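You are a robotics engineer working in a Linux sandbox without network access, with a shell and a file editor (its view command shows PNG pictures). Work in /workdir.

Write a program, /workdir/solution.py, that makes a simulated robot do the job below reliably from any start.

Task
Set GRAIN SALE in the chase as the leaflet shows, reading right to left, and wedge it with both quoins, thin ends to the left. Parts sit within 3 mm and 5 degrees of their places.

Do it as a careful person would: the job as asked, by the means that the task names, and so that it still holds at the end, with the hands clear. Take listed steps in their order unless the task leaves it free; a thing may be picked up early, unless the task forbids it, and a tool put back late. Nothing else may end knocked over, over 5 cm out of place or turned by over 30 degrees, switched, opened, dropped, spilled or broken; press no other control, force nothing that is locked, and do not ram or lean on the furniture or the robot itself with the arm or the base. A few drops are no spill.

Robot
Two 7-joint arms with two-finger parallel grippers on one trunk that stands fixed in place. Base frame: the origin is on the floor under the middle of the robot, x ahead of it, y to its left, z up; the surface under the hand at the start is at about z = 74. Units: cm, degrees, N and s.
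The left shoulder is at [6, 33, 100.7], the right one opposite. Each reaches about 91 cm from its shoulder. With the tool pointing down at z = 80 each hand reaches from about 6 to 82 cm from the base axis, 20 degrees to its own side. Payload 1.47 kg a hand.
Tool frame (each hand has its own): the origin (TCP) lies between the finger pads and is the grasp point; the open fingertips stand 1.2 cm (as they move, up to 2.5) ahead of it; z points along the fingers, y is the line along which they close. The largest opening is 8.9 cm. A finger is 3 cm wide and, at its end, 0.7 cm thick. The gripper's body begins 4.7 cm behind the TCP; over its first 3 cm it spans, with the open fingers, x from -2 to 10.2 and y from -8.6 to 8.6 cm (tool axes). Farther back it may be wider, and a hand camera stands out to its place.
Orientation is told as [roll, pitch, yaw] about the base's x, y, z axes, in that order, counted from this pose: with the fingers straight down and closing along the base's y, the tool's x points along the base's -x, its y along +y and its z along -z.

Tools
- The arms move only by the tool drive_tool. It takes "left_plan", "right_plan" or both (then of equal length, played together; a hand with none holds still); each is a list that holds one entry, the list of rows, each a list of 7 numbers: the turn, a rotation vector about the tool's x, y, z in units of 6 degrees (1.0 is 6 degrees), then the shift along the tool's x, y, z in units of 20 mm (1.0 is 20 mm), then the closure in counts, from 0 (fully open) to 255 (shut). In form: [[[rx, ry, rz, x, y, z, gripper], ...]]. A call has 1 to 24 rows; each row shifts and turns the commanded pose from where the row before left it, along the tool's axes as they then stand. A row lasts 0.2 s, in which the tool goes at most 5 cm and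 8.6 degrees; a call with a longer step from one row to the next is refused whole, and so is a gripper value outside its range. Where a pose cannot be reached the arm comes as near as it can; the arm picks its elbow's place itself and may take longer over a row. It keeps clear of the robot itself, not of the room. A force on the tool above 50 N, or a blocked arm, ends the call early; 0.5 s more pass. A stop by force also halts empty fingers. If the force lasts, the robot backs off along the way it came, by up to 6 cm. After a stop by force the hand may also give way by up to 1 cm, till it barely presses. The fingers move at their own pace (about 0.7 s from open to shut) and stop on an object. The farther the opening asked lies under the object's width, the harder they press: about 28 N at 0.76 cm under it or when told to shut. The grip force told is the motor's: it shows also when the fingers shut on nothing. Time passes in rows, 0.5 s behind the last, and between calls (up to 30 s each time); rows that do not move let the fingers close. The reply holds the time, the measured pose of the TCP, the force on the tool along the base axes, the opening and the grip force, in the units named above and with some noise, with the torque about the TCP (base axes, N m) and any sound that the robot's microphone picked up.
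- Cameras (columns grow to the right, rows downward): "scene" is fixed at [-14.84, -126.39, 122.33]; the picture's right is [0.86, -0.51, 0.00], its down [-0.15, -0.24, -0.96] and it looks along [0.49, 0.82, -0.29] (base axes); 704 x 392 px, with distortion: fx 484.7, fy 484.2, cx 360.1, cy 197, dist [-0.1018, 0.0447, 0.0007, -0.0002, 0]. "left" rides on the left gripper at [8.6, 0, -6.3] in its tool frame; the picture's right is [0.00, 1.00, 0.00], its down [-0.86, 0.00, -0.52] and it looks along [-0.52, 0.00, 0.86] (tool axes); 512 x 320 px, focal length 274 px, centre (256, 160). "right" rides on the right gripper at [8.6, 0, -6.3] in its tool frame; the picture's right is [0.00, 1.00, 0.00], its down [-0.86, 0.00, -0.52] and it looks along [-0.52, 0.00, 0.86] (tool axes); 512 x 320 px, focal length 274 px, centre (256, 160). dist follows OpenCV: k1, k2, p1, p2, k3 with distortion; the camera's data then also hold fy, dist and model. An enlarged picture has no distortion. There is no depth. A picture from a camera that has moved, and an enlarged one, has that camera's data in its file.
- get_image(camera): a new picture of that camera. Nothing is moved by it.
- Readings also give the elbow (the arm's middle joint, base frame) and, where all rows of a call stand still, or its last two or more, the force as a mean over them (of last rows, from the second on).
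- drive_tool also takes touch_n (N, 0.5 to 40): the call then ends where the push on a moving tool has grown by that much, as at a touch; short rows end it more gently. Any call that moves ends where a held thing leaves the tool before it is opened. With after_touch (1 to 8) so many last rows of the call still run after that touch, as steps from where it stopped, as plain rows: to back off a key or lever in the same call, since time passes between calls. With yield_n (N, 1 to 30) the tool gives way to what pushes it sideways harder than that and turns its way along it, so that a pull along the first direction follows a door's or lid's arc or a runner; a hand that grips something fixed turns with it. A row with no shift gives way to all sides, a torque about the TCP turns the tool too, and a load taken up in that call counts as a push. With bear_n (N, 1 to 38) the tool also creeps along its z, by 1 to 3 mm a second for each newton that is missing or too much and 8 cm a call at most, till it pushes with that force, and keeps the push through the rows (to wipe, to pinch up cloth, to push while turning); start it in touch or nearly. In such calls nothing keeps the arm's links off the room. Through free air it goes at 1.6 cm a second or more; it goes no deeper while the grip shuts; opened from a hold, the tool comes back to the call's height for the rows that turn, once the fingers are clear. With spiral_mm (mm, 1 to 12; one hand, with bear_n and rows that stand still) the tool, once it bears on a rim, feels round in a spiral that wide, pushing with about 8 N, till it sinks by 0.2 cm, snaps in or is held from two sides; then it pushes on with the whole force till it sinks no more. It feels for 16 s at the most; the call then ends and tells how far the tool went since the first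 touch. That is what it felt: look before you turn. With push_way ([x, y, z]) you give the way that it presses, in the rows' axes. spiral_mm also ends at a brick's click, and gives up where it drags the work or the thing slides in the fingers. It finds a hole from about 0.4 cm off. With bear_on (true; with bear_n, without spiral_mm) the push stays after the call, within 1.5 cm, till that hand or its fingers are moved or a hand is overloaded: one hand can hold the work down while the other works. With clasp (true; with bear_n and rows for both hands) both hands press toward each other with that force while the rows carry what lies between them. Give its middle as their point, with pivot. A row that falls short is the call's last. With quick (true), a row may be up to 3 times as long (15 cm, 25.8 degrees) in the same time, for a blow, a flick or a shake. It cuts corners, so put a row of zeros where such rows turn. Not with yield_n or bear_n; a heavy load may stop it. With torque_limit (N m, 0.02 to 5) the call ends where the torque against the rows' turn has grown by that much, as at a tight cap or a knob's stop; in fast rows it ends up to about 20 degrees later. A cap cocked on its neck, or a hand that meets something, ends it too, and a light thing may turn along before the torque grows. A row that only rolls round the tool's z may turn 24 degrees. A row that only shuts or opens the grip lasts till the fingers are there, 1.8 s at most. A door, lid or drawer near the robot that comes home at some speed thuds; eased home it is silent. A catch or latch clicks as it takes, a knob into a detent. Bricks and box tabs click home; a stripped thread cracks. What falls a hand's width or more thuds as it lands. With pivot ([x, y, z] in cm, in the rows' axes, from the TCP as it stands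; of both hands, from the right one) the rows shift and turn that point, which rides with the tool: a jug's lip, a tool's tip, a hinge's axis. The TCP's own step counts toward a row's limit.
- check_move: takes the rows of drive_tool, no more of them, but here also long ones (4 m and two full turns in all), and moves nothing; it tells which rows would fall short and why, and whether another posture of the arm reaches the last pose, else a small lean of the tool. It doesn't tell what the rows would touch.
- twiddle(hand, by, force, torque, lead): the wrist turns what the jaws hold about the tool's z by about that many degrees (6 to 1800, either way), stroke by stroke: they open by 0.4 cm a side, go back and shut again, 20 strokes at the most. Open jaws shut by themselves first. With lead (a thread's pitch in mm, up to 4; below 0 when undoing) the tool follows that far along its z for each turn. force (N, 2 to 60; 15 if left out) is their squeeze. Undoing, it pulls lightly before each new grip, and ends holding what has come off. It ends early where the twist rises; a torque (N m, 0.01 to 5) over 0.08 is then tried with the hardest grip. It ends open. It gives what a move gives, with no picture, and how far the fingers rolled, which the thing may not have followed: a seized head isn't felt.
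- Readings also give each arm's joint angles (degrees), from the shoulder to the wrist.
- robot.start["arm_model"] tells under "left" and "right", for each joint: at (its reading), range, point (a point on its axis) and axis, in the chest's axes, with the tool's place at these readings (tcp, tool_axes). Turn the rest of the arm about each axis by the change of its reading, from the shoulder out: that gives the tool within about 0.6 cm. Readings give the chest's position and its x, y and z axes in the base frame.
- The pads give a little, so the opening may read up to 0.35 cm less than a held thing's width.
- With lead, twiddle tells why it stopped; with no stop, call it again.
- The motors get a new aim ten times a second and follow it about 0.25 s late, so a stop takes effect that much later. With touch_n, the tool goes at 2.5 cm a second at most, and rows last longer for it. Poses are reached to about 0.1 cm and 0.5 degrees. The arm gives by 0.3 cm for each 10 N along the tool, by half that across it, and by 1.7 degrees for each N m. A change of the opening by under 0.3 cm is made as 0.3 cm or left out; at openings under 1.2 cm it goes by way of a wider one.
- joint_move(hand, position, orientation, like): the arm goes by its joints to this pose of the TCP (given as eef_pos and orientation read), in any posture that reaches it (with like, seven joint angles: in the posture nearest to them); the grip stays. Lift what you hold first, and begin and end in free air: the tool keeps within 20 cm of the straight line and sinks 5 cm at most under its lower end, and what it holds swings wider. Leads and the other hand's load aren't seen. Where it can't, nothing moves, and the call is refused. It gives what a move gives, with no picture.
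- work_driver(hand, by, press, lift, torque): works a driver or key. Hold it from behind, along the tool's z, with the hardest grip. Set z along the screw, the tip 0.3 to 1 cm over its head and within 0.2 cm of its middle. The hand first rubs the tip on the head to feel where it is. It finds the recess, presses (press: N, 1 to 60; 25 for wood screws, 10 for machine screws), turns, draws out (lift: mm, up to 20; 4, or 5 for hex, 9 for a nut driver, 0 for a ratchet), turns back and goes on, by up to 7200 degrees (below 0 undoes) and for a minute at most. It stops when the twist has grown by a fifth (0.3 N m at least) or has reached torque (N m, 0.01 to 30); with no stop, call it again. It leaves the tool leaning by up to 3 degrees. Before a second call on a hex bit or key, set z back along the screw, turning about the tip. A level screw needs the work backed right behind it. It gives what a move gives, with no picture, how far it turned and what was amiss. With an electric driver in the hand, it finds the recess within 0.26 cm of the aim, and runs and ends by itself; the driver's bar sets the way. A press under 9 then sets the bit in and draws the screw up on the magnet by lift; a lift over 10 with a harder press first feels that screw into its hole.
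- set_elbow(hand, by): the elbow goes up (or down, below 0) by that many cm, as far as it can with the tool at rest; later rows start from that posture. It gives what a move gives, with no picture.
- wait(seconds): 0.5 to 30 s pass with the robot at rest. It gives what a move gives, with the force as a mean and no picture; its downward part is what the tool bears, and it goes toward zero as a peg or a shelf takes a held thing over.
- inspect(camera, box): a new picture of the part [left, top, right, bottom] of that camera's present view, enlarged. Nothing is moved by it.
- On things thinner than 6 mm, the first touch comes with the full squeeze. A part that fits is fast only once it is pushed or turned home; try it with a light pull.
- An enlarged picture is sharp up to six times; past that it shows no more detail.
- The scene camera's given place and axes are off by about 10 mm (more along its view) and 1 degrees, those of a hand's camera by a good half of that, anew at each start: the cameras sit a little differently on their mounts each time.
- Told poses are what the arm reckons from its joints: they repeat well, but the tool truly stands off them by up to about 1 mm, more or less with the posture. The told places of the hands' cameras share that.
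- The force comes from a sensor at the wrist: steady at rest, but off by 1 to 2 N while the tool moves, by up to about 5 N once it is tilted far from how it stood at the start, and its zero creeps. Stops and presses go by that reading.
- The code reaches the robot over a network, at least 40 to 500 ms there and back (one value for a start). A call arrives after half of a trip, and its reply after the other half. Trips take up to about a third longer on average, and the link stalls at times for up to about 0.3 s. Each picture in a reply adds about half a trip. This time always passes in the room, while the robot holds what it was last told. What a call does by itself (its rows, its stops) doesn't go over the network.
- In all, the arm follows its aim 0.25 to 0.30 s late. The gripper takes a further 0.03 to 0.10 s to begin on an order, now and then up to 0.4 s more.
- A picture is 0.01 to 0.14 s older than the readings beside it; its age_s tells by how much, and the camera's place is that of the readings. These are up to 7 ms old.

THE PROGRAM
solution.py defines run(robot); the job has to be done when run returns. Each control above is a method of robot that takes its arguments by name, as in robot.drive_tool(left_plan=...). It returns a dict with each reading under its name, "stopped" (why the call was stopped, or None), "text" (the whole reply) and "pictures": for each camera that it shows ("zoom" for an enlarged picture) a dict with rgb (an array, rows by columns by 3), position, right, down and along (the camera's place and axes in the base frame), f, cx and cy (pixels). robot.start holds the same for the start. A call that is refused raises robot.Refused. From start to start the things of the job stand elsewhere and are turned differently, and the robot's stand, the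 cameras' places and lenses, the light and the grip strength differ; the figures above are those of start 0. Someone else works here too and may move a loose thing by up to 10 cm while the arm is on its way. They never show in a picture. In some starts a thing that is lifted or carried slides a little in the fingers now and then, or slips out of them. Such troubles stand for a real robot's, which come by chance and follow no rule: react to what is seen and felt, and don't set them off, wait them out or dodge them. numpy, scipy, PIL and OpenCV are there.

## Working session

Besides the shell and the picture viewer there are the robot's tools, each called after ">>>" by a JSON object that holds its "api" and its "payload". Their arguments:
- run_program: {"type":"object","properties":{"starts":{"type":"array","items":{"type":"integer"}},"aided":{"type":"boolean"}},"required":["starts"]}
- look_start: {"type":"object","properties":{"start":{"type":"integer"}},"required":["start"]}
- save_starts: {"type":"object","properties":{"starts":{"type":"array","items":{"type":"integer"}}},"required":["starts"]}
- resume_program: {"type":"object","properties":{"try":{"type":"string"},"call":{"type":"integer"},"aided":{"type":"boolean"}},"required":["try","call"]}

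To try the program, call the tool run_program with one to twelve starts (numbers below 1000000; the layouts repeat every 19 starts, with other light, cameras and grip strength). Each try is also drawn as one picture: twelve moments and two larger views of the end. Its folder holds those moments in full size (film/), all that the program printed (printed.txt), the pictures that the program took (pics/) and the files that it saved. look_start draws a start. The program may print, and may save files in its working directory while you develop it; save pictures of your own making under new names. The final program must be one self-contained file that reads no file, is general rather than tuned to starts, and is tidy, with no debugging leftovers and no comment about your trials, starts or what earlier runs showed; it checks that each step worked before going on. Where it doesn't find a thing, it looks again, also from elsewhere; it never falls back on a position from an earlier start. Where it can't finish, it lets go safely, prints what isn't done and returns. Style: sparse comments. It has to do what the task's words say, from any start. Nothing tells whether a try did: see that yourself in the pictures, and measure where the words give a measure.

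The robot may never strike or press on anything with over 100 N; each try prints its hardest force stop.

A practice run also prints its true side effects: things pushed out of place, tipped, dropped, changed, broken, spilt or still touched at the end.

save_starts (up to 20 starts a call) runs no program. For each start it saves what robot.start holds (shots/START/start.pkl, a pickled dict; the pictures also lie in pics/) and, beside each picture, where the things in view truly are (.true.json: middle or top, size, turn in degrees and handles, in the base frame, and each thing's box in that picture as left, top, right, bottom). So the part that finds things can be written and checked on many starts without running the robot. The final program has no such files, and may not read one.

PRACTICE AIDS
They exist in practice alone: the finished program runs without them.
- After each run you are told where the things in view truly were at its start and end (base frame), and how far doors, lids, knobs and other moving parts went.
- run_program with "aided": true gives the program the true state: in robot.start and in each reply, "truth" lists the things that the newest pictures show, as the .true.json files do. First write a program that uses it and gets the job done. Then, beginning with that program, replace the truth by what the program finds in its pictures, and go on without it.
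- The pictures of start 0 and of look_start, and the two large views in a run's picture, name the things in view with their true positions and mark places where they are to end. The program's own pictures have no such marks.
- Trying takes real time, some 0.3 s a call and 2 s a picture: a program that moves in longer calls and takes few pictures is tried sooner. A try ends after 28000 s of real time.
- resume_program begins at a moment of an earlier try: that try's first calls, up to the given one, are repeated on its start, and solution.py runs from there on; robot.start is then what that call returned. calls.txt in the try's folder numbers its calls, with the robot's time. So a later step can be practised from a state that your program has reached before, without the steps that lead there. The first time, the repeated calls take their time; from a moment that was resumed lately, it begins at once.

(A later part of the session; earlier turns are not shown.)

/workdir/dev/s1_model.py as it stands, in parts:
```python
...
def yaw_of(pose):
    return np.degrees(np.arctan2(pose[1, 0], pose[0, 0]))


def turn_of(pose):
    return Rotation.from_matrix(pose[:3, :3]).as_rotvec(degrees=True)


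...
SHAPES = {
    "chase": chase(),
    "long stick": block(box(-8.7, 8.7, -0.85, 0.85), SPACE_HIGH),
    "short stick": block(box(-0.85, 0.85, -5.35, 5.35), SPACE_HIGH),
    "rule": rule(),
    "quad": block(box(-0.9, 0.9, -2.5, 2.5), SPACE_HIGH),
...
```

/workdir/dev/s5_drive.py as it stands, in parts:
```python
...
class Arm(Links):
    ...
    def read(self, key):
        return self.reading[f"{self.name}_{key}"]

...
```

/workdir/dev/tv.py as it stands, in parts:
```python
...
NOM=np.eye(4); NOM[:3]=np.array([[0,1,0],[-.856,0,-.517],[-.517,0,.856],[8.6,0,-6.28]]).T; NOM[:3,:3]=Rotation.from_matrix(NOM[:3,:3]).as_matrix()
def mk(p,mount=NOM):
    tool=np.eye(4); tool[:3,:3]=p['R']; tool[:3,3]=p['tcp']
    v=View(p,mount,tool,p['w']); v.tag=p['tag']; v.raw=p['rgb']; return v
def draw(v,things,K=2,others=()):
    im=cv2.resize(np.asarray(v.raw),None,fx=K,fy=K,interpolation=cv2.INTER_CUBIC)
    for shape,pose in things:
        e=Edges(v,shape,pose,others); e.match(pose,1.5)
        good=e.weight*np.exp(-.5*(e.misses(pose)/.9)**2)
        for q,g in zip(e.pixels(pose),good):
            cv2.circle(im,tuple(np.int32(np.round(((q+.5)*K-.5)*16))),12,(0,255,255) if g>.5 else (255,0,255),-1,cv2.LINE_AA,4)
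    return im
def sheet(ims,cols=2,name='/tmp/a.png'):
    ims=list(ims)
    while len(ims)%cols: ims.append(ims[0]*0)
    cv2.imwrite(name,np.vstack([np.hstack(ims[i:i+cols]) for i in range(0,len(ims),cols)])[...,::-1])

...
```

View /workdir/runs/009_start17/film.png

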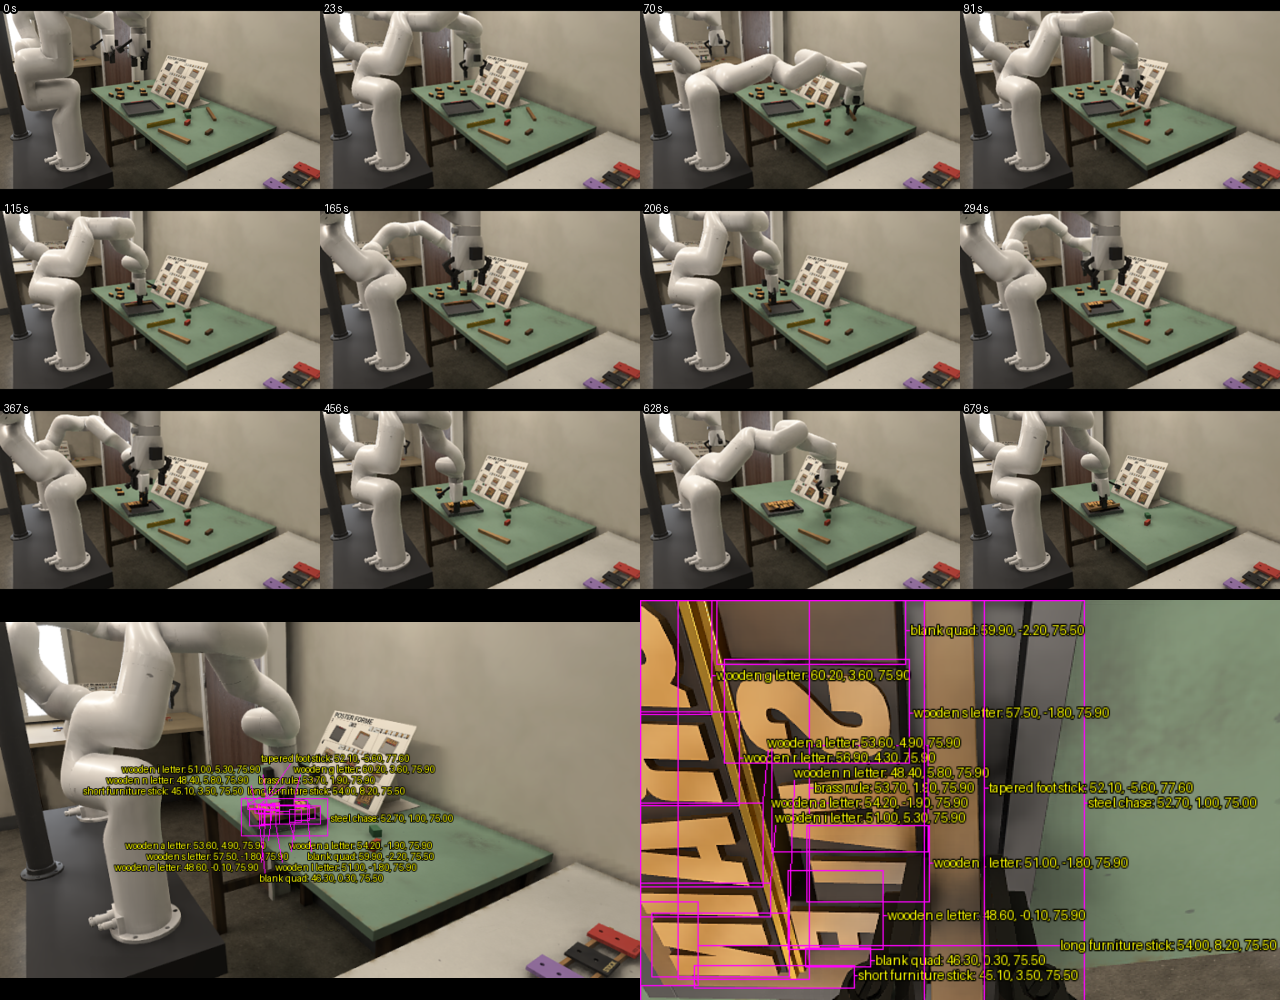

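```bash
cd /workdir; ls runs/*/pics | head -100 | tr '\n' ' '; ls runs/002_start1 runs/003_start0 /tmp/*.png; cat rect.py | head -30
```

```text
runs/002_start1/pics: 000_left.json 000_left.png 000_right.json 000_right.png 000_scene.json 000_scene.png  runs/003_start0/pics: 000_left.json 000_left.png 000_right.json 000_right.png 000_scene.json 000_scene.png 002_right.json 002_right.png 003_zoom.json 003_zoom.png 004_zoom.json 004_zoom.png 005_zoom.json 005_zoom.png  runs/004_start0/pics: 000_left.json 000_left.png 000_right.json 000_right.png 000_scene.json 000_scene.png 002_zoom.json 002_zoom.png 003_zoom.json 003_zoom.png 004_zoom.json 004_zoom.png 005_zoom.json 005_zoom.png 006_zoom.json 006_zoom.png 007_zoom.json 007_zoom.png 008_zoom.json 008_zoom.png 011_right.json 011_right.png 012_zoom.json 012_zoom.png 013_zoom.json 013_zoom.png 014_zoom.json 014_zoom.png  runs/005_start0/pics: 000_left.json 000_left.png 000_right.json 000_right.png 000_scene.json 000_scene.png 050_right.json 050_right.png 097_right.json 097_right.png 098_zoom.json 098_zoom.png 100_right.json 100_right.png 104_right.json 104_right.png 105_zoom.json 105_zoom.png  runs/006_start0/pics: 000_left.json 000_left.png 000_right.json 000_right.png 000_scene.json 000_scene.png 076_left.json 076_left.png 077_zoom.json 077_zoom.png 079_left.json 079_left.png 080_zoom.json 080_zoom.png  runs/006_start5/pics: 000_left.json 000_left.png 000_right.json 000_right.png 000_scene.json 000_scene.png  runs/007_start0/pics: 000_left.json /tmp/a.png
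/tmp/b.png
/tmp/m0.png
/tmp/m12.png
/tmp/m18.png
/tmp/m6.png

runs/002_start1:
pics

runs/003_start0:
calls.txt
film
film.png
pics
printed.txt
solution.py
import cv2,numpy as np
from scipy.ndimage import map_coordinates as mc
im=cv2.imread('runs/004_start0/z6.png').astype(np.float32)
src=np.float32([[170,36],[952,26],[941,758],[167,767]])/2.5-0.3
S=50
dst=np.float32([[0,0],[20.5,0],[20.5,19.4],[0,19.4]])*S+50
H=cv2.getPerspectiveTransform(src,dst)
o=cv2.warpPerspective(im,H,(1125,1070),flags=cv2.INTER_CUBIC)
cv2.imwrite('/tmp/a.png',o)
g=o.sum(2)
from scipy.signal import find_peaks
def prof(p,name):
    pk,_=find_peaks(-p,prominence=25)
    out=[]
    for k in pk:
        d=(p[k-1]-p[k+1])/(2*(p[k-1]-2*p[k]+p[k+1]))
        out.append(round((k+d-50)/S,3))
    print(name,out)
for v in (2.3,5.5,11.5,14.5,17.0,17.5):
    prof(g[int(v*S+50)-6:int(v*S+50)+7].mean(0),f'row {v}')
for u in (1.8,2.3,4.3,5,6,7,9.5,10.5,12.5,14,15.5,17,18,18.7):
    prof(g[:,int(u*S+50)-3:int(u*S+50)+4].mean(1),f'col {u}')
```

```bash
cd /workdir; python3 - <<'E'
import cv2,numpy as np
ims=[cv2.imread(f'runs/004_start0/pics/{n}_zoom.png') for n in ('002','003','004','005','006','007','008','012','013','014')]
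print([i.shape for i in ims])
ims=[cv2.resize(i,(640,400)) for i in ims[:9]]
cv2.imwrite('/tmp/b.png',np.vstack([np.hstack(ims[i:i+3]) for i in range(0,9,3)]))
E
ls runs/004_start0; python3 rect.py | cut -c1-200
```

```text
[(320, 512, 3), (320, 512, 3), (320, 512, 3), (320, 512, 3), (320, 512, 3), (320, 512, 3), (320, 512, 3), (320, 512, 3), (320, 512, 3), (320, 512, 3)]
calls.txt
film
film.png
pics
printed.txt
solution.py
z0.png
z1.png
z2.png
z3.png
z4.png
z5.png
z6.png
z7.png
z8.png
z9.png
row 2.3 [np.float64(0.021), np.float64(1.484), np.float64(18.989), np.float64(20.455)]
row 5.5 [np.float64(0.007), np.float64(1.48), np.float64(2.024), np.float64(3.23), np.float64(4.39), np.float64(4.771), np.float64(6.21), np.float64(6.846), np.float64(7.189), np.float64(7.501), np.fl
row 11.5 [np.float64(0.008), np.float64(1.485), np.float64(3.236), np.float64(5.264), np.float64(5.584), np.float64(7.691), np.float64(8.006), np.float64(9.073), np.float64(9.618), np.float64(10.325),
row 14.5 [np.float64(0.015), np.float64(1.492), np.float64(15.709), np.float64(18.986), np.float64(20.456)]
row 17.0 [np.float64(0.022), np.float64(1.473), np.float64(4.038), np.float64(8.035), np.float64(11.845), np.float64(15.84), np.float64(18.996), np.float64(20.445)]
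row 17.5 [np.float64(0.026), np.float64(1.472), np.float64(4.036), np.float64(8.039), np.float64(11.844), np.float64(15.84), np.float64(18.995), np.float64(20.449)]
col 1.8 [np.float64(-0.714), np.float64(-0.013), np.float64(0.29), np.float64(1.452), np.float64(3.218), np.float64(10.746), np.float64(14.039), np.float64(16.467), np.float64(17.894), np.float64(19.3
col 2.3 [np.float64(-0.319), np.float64(-0.013), np.float64(1.452), np.float64(3.219), np.float64(10.111), np.float64(14.033), np.float64(14.334), np.float64(16.439), np.float64(17.891), np.float64(19
col 4.3 [np.float64(-0.961), np.float64(-0.604), np.float64(-0.005), np.float64(1.457), np.float64(1.736), np.float64(3.231), np.float64(6.035), np.float64(7.988), np.float64(8.386), np.float64(9.068)
col 5 [np.float64(-0.95), np.float64(-0.736), np.float64(-0.002), np.float64(1.467), np.float64(3.228), np.float64(8.08), np.float64(8.393), np.float64(9.095), np.float64(14.052), np.float64(16.22), n
col 6 [np.float64(-0.939), np.float64(0.005), np.float64(1.473), np.float64(2.298), np.float64(3.257), np.float64(5.911), np.float64(8.003), np.float64(9.139), np.float64(9.752), np.float64(10.2), np.
col 7 [np.float64(-0.925), np.float64(0.014), np.float64(0.27), np.float64(1.169), np.float64(1.474), np.float64(2.699), np.float64(3.192), np.float64(3.415), np.float64(8.42), np.float64(9.153), np.f
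col 9.5 [np.float64(-0.893), np.float64(-0.498), np.float64(0.01), np.float64(0.278), np.float64(1.176), np.float64(1.474), np.float64(3.228), np.float64(6.959), np.float64(8.057), np.float64(8.389), 
col 10.5 [np.float64(-0.881), np.float64(-0.712), np.float64(0.014), np.float64(0.281), np.float64(1.178), np.float64(1.475), np.float64(1.925), np.float64(3.244), np.float64(6.363), np.float64(6.908)
col 12.5 [np.float64(-0.855), np.float64(-0.568), np.float64(0.026), np.float64(0.289), np.float64(1.188), np.float64(1.494), np.float64(3.014), np.float64(3.258), np.float64(8.096), np.float64(9.151)
col 14 [np.float64(-0.836), np.float64(0.037), np.float64(0.294), np.float64(1.194), np.float64(1.498), np.float64(2.826), np.float64(3.295), np.float64(3.625), np.float64(4.341), np.float64(5.0), np.
col 15.5 [np.float64(-0.817), np.float64(-0.65), np.float64(0.038), np.float64(1.496), np.float64(3.224), np.float64(8.082), np.float64(8.463), np.float64(9.114), np.float64(10.62), np.float64(12.565)
col 17 [np.float64(-0.798), np.float64(-0.509), np.float64(0.037), np.float64(1.499), np.float64(3.343), np.float64(3.828), np.float64(5.015), np.float64(6.286), np.float64(7.914), np.float64(8.103), 
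col 18 [np.float64(-0.784), np.float64(-0.498), np.float64(0.042), np.float64(1.503), np.float64(3.264), np.float64(3.432), np.float64(3.707), np.float64(7.943), np.float64(8.111), np.float64(8.422), 
col 18.7 [np.float64(-0.775), np.float64(-0.472), np.float64(0.045), np.float64(1.511), np.float64(1.995), np.float64(3.267), np.float64(8.114), np.float64(9.095), np.float64(14.075), np.float64(15.13[ WARN:0@0.269] global loadsave.cpp:1063 imwrite_ Unsupported depth image for selected encoder is fallbacked to CV_8U.
```

View /tmp/b.png

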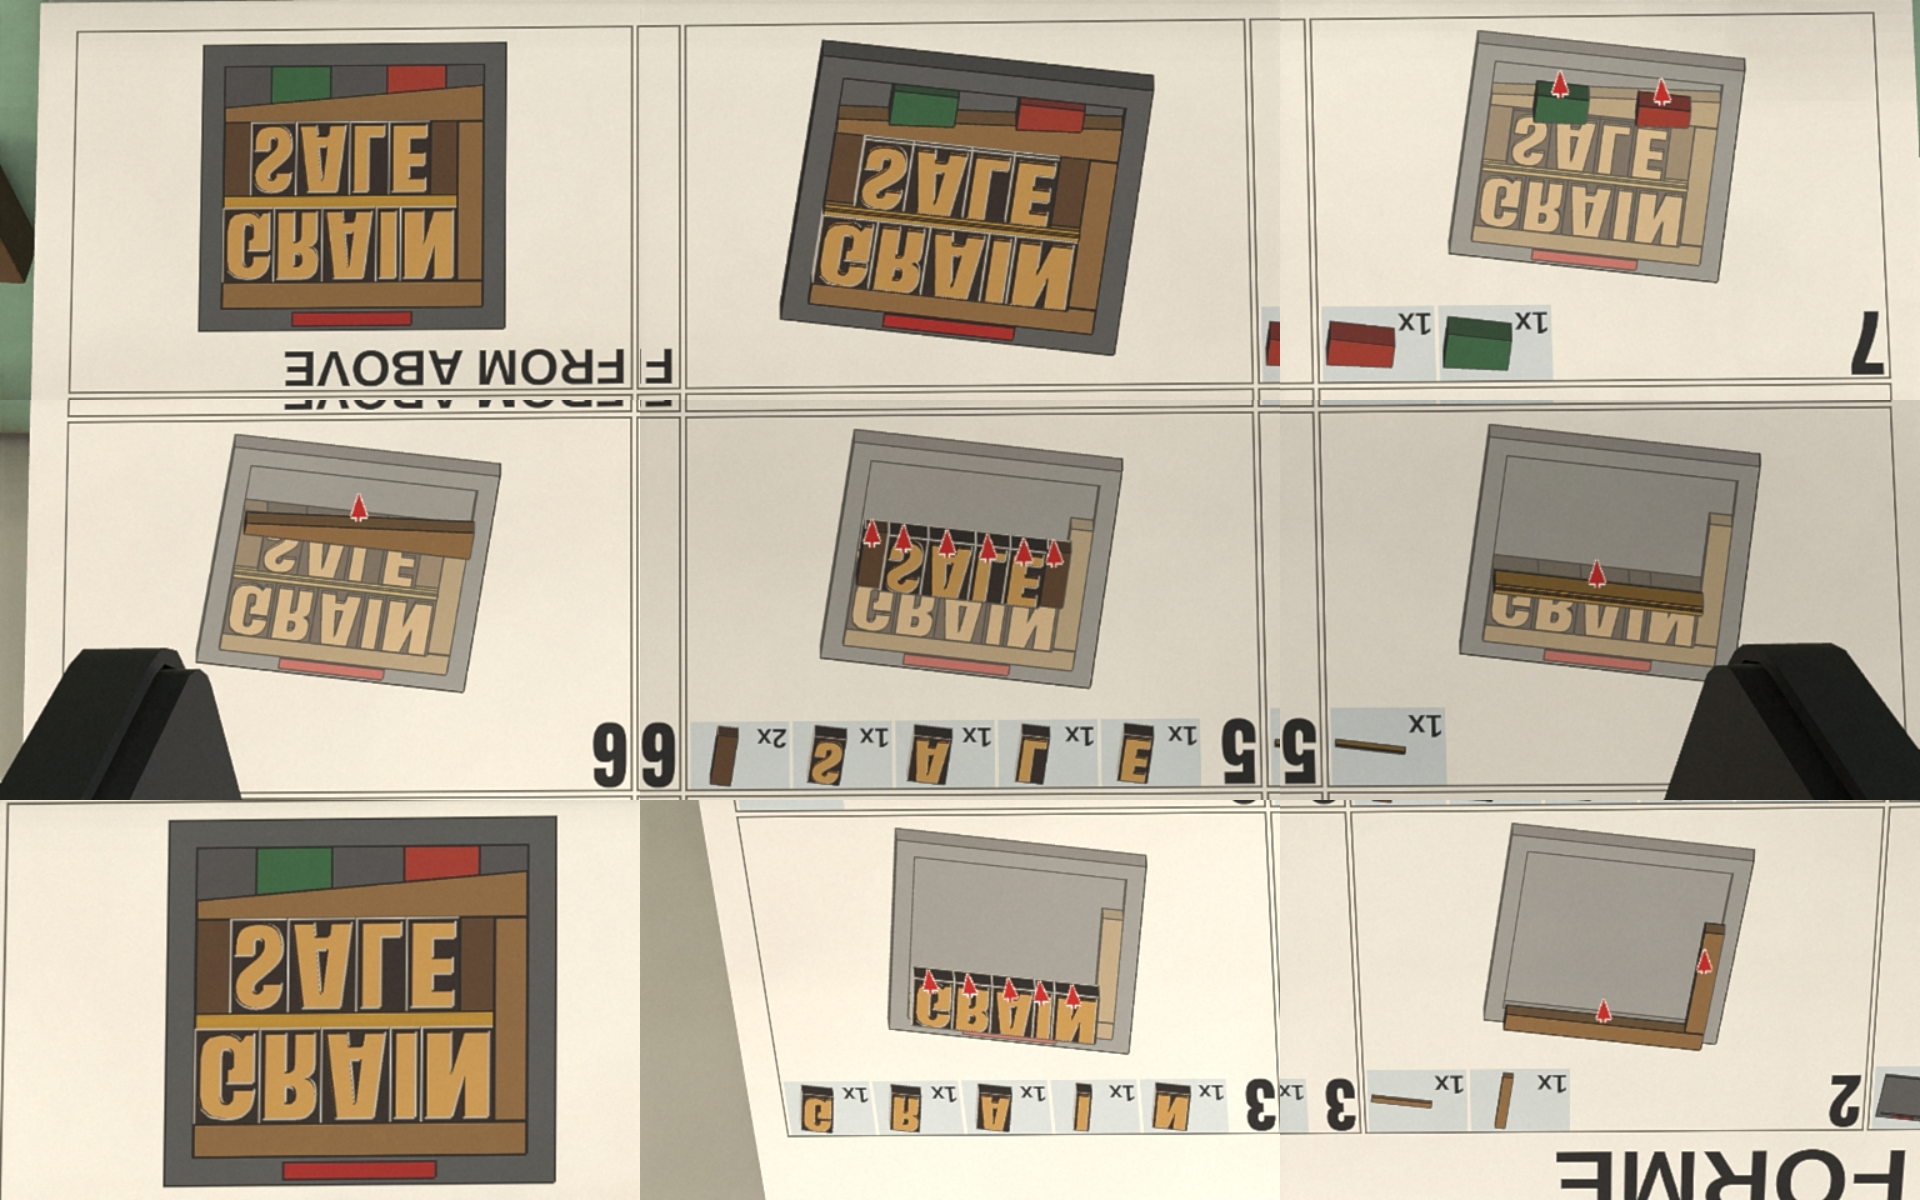

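View /tmp/a.png

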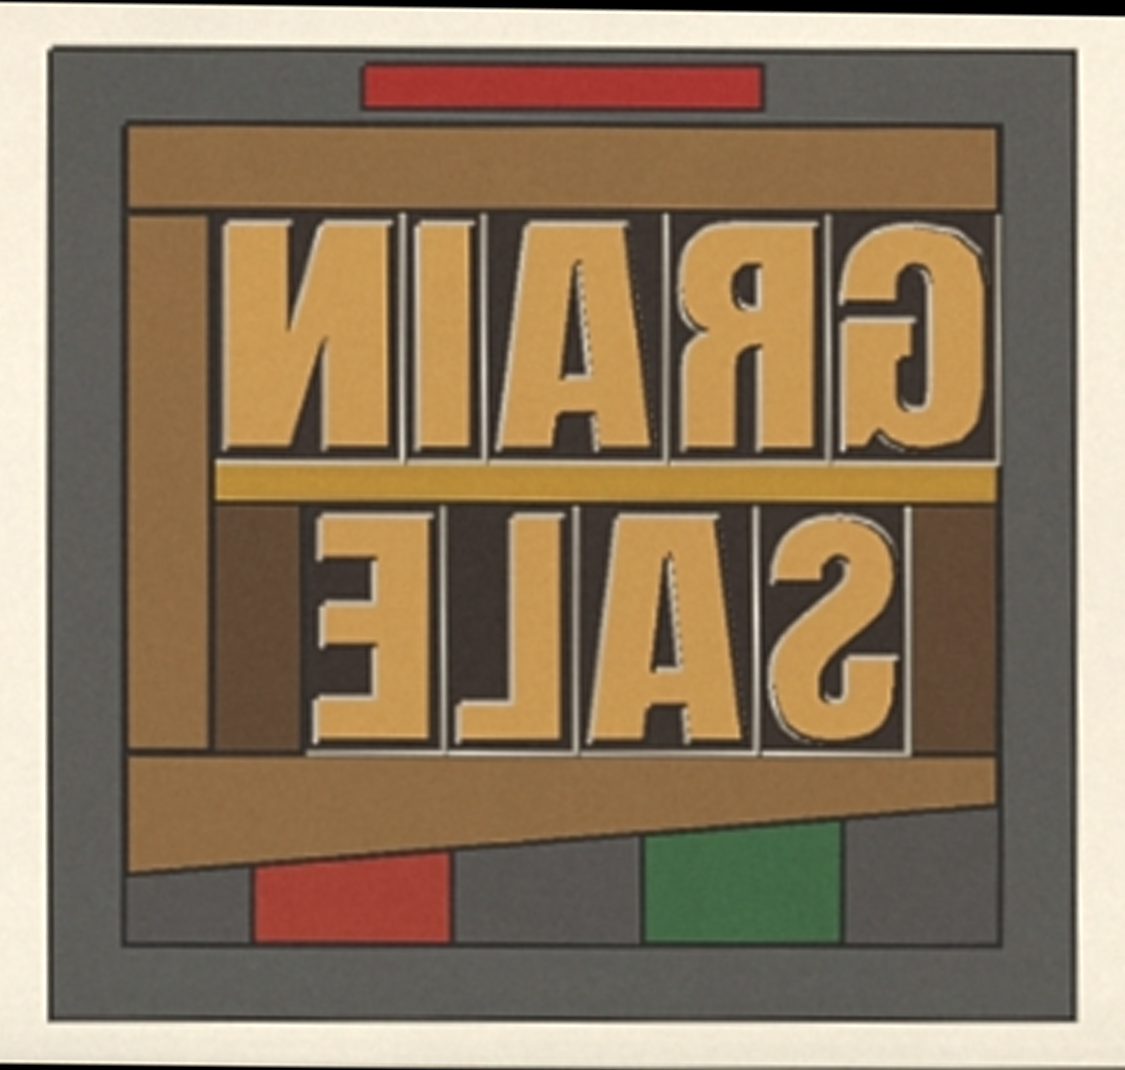

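```bash
cd /workdir; python3 - <<'E'
exec(open('dev/tv.py').read())
for r in ('009_start14','009_start17'):
    L,_=pickle.load(open(f'runs/{r}/log.pkl','rb'))
    c0=L[18]['chase']; out=[]
    for i,p in enumerate(L[19:],19):
        if L[i-1]['tag'] in('check_hold','inspect'):
            d=np.linalg.inv(c0)@p['chase']; out.append(f"{i-1}{L[i-1]['tag'][0]}{L[i-1]['hand'][0]}:{d[0,3]:.2f},{d[1,3]:.2f},{yaw_of(d):.1f}")
    print(r,' '.join(out))
L,_=pickle.load(open('runs/009_start14/log.pkl','rb'))
ims=[]
for i in (26,27,29):
    p=L[i]; v=mk(p,p['mount']); ims.append(draw(v,[(SHAPES['chase'],L[min(i+1,len(L)-1)]['chase'])],K=2))
ims.append(cv2.resize(cv2.imread('runs/009_start14/film.png')[600:,640:,::-1],(1024,640)))
sheet(ims)
E
```

```text
009_start14 19cr:0.02,-0.16,0.1 20ir:-0.11,-0.18,0.0 22cl:0.03,0.14,0.2 23il:0.01,-0.05,0.0 26cl:0.10,-0.06,-0.8 27il:-0.04,-0.00,0.0
009_start17 20cr:0.14,0.06,-0.2 21ir:0.12,0.04,-0.1 24cl:-0.03,0.03,0.0 25il:-0.00,0.01,-0.2 28cr:0.11,0.03,-0.2 29ir:0.11,0.05,-0.1 31cl:-0.03,-0.02,-0.1 32il:-0.04,-0.03,0.0 34cl:-0.06,0.15,0.2 35il:-0.06,0.03,-0.0 37cl:0.00,0.00,0.0 38il:0.00,0.03,-0.0 41cl:0.09,0.00,-0.2 42il:0.02,0.00,-0.0 44cr:0.14,0.01,-0.2 45ir:0.06,0.07,-0.2 47cr:0.09,-0.01,-0.3 48ir:0.06,0.01,-0.2 50cl:-0.05,-0.06,0.1 51il:-0.02,-0.01,0.0 53cl:0.05,-0.00,0.1 54il:-0.01,-0.01,-0.0 56cl:-0.02,-0.04,-0.0 57il:-0.00,-0.03,-0.1 60cl:-0.05,0.03,0.0 61il:-0.03,0.04,0.0 63cr:0.04,0.00,-0.0 64ir:0.10,0.00,-0.2
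```

View /tmp/a.png

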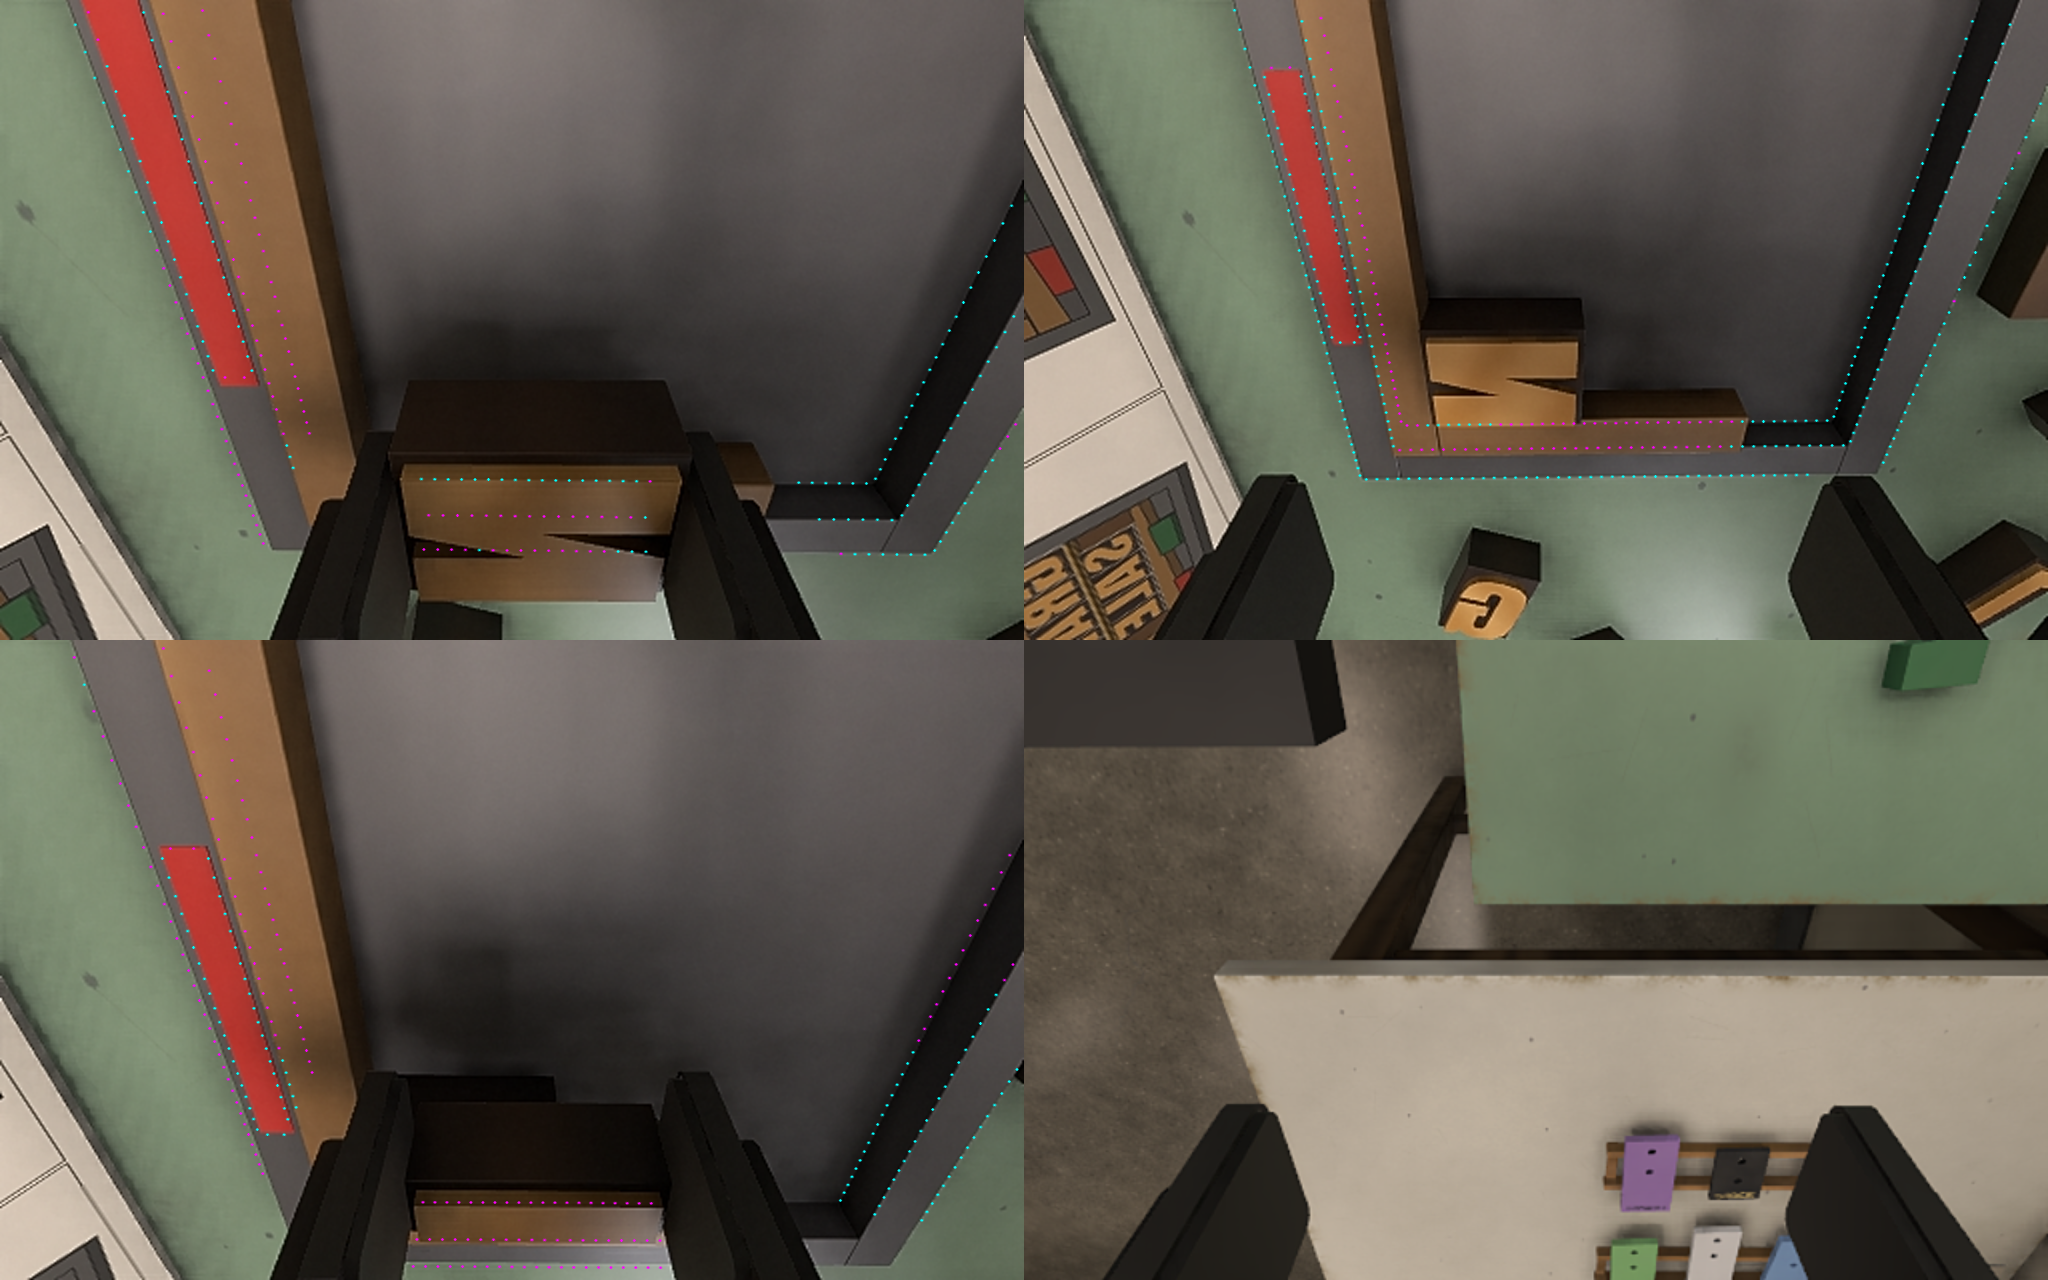

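```bash
cd /workdir; python3 - <<'E'
exec(open('dev/tv.py').read())
L,_=pickle.load(open('runs/009_start14/log.pkl','rb'))
print(L[20].keys())
ref={}
for i,p in enumerate(L):
    cam=np.eye(4); cam[:3]=np.transpose([p[k] for k in ("right","down","along","position")]); cam[:3,:3]=Rotation.from_matrix(cam[:3,:3]).as_matrix()
    tool=np.eye(4); tool[:3,:3]=p['R']; tool[:3,3]=p['tcp']
    d=np.linalg.inv(tool)@cam@np.linalg.inv(NOM)
    if i>8: print(i,p['hand'],p['tag'],d[:3,3].round(2),turn_of(d).round(2),p.get('age_s'))
E
```

```text
dict_keys(['position', 'right', 'down', 'along', 'f', 'cx', 'cy', 'age_s', 'rgb', 'tag', 'hand', 'tcp', 'R', 'w', 'mount', 'chase', 't', 'loose', 'placed'])
9 right tune [ 0.04  0.07 -0.07] [ 0.04  0.02 -0.07] 0.046
10 right tune [ 0.08  0.01 -0.06] [ 0.02 -0.06 -0.07] 0.033
11 right tune [ 0.13 -0.03 -0.07] [ 0.09 -0.15  0.02] 0.041
12 left tune [-0.06 -0.14  0.04] [ 0.12 -0.13 -0.07] 0.027
13 left tune [ 0.14 -0.05  0.06] [ 0.03 -0.05 -0.  ] 0.031
14 left tune [ 0.17 -0.04  0.06] [ 0.05 -0.04  0.04] 0.039
15 left tune [0.03 0.18 0.04] [0.09 0.07 0.06] 0.026
16 left tune [-0.16  0.03  0.08] [-0.01  0.07  0.14] 0.03
17 left tune [-0.18 -0.03  0.01] [-0.12 -0.03  0.07] 0.047
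18 right spot [-0.11 -0.01 -0.03] [-0.08  0.1  -0.01] 0.049
19 right check_hold [-0.08  0.02 -0.02] [-0.08 -0.    0.04] 0.021
20 right inspect [-0.06  0.04 -0.08] [-0.05  0.06  0.04] 0.043
21 left spot [0.19 0.03 0.04] [ 0.   -0.03  0.06] 0.042
22 left check_hold [ 0.01 -0.15  0.05] [-0.02 -0.    0.56] 0.043
23 left inspect [-0.02 -0.16  0.02] [-0.02 -0.12  0.09] 0.049
24 left spot [0.11 0.15 0.09] [ 0.08 -0.03  0.15] 0.027
25 left spot [0.11 0.16 0.08] [ 0.08 -0.03  0.17] 0.031
26 left check_hold [ 0.15 -0.07 -0.01] [ 0.08 -0.07 -0.14] 0.023
27 left inspect [ 0.2  -0.07  0.02] [ 0.05 -0.02  0.07] 0.027
28 left spot [0.14 0.05 0.06] [ 0.   -0.12  0.15] 0.018
29 left check_hold [ 0.1  -0.04  0.02] [ 0.26 -0.35  0.08] 0.043
```

```bash
cd /workdir; grep -E "hold|touch|push|seen|FAIL|stopped|time:|eef_pos|width" runs/009_start5/notes.txt | cut -c1-200; tail -5 runs/009_start5/calls.txt; cat dev/xlib.py | head -30
```

```text
  88.2 p20 hold long stick [ 0.01 -0.   -0.35][-0.   0.1 -0. ] 0.55 [ 0.   -0.05  0.  ][-0.  0.  0.] 0.75
  95.7 p20 touch long stick True -0.08
 110.7 p20 push True 0.46
 114.7 p21 seen long stick [-0.03 -0.02  0.  ][0. 0. 0.] 0.87 173
 138.9 p23 hold short stick [ 0.   -0.15 -0.29][-0.2  0.   0. ] 0.53 [ 0.04 -0.03  0.  ][-0.  -0.  -0.1] 0.83
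 146.7 p23 touch short stick True -0.04
 159.1 p23 push True 0.45
 162.9 p24 seen short stick [ 0.01 -0.04  0.  ][0.  0.  0.1] 0.91 126
 177.7 p27 hold N [0.05 0.   0.14][-0.   1.7 -0. ] 0.46 [-0.1  -0.06 -0.  ][-0.   0.  -0.1] 0.42
 186.1 p27 touch N True 0.13
 197.8 p27 push True 0.48
 201.6 p28 seen N [-0.09 -0.05  0.  ][0.  0.  0.1] 0.73 225
 217.3 p30 hold I [ 0.08 -0.    0.1 ][-0.  -8.2  0. ] 0.48 [ 0.08  0.04 -0.  ][-0.  -0.   0.3] 0.49
 225.6 p30 touch I True 0.08
 236.2 p30 push True 0.62
 240.0 p31 seen I [ 0.12 -0.    0.  ][ 0.   0.  -0.3] 0.65 104
 257.6 p32 FAILED in settle it slipped out of the fingers
            moved(np.linalg.inv(hold), step.shape.corners))
time: 257.6
left_eef_pos: [60.39, 18.99, 80.75]
left_gripper_width: 4.09
right_eef_pos: [29.98, -47.99, 103.98]
right_gripper_width: 8.89
stopped (left hand): the held thing left the tool; the commanded pose is now the measured one
131 249.8 s drive_tool
132 251.1 s drive_tool
133 252.9 s drive_tool
134 255.2 s joint_move
135 257.6 s joint_move
import numpy as np, cv2, pickle
from scipy.spatial.transform import Rotation as Rot
R0=np.diag([-1.,1,-1])
def RZ(a): return Rot.from_euler('z',a,degrees=True).as_matrix()
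def ori(yaw=0,pitch=0,roll=0): return Rot.from_euler('xyz',[roll,pitch,yaw],degrees=True).as_matrix()@R0
class X:
    def __init__(s,robot):
        s.robot=robot; s.r=dict(robot.start); s.g={'left':0,'right':0}; s.log=[]
    def pose(s,h):
        return np.array(s.r[h+'_eef_pos'],float), Rot.from_euler('xyz',s.r[h+'_orientation'],degrees=True).as_matrix()@R0
    def up(s,r):
        s.r.update({k:v for k,v in r.items() if k!='pictures'}); return r
    def go(s,h,p1=None,Rb=None,g=None,step=4,d=None,hold=0,**kw):
        p0,Ra=s.pose(h)
        if d is not None: p1=p0+np.array(d,float)
        p1=p0 if p1 is None else np.array(p1,float)
        Rb=Ra if Rb is None else Rb
        if g is not None: s.g[h]=g
        rv=Rot.from_matrix(Ra.T@Rb).as_rotvec()
        n=int(max(1,np.ceil(np.linalg.norm(p1-p0)/step-1e-6),np.ceil(np.degrees(np.linalg.norm(rv))/8)))
        out=[];R=Ra
        for i in range(n):
            out.append([float(v) for v in list(np.degrees(rv)/n/6)+list(R.T@(p1-p0)/n/2)+[s.g[h]]])
            R=R@Rot.from_rotvec(rv/n).as_matrix()
        out+= [[0,0,0,0,0,0,s.g[h]]]*hold
        for i in range(0,len(out),24):
            r=s.up(s.robot.drive_tool(**{h+'_plan':[out[i:i+24]]},**kw))
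            if r['stopped']: break
        return r
    def show(s,h,tag=''):
```

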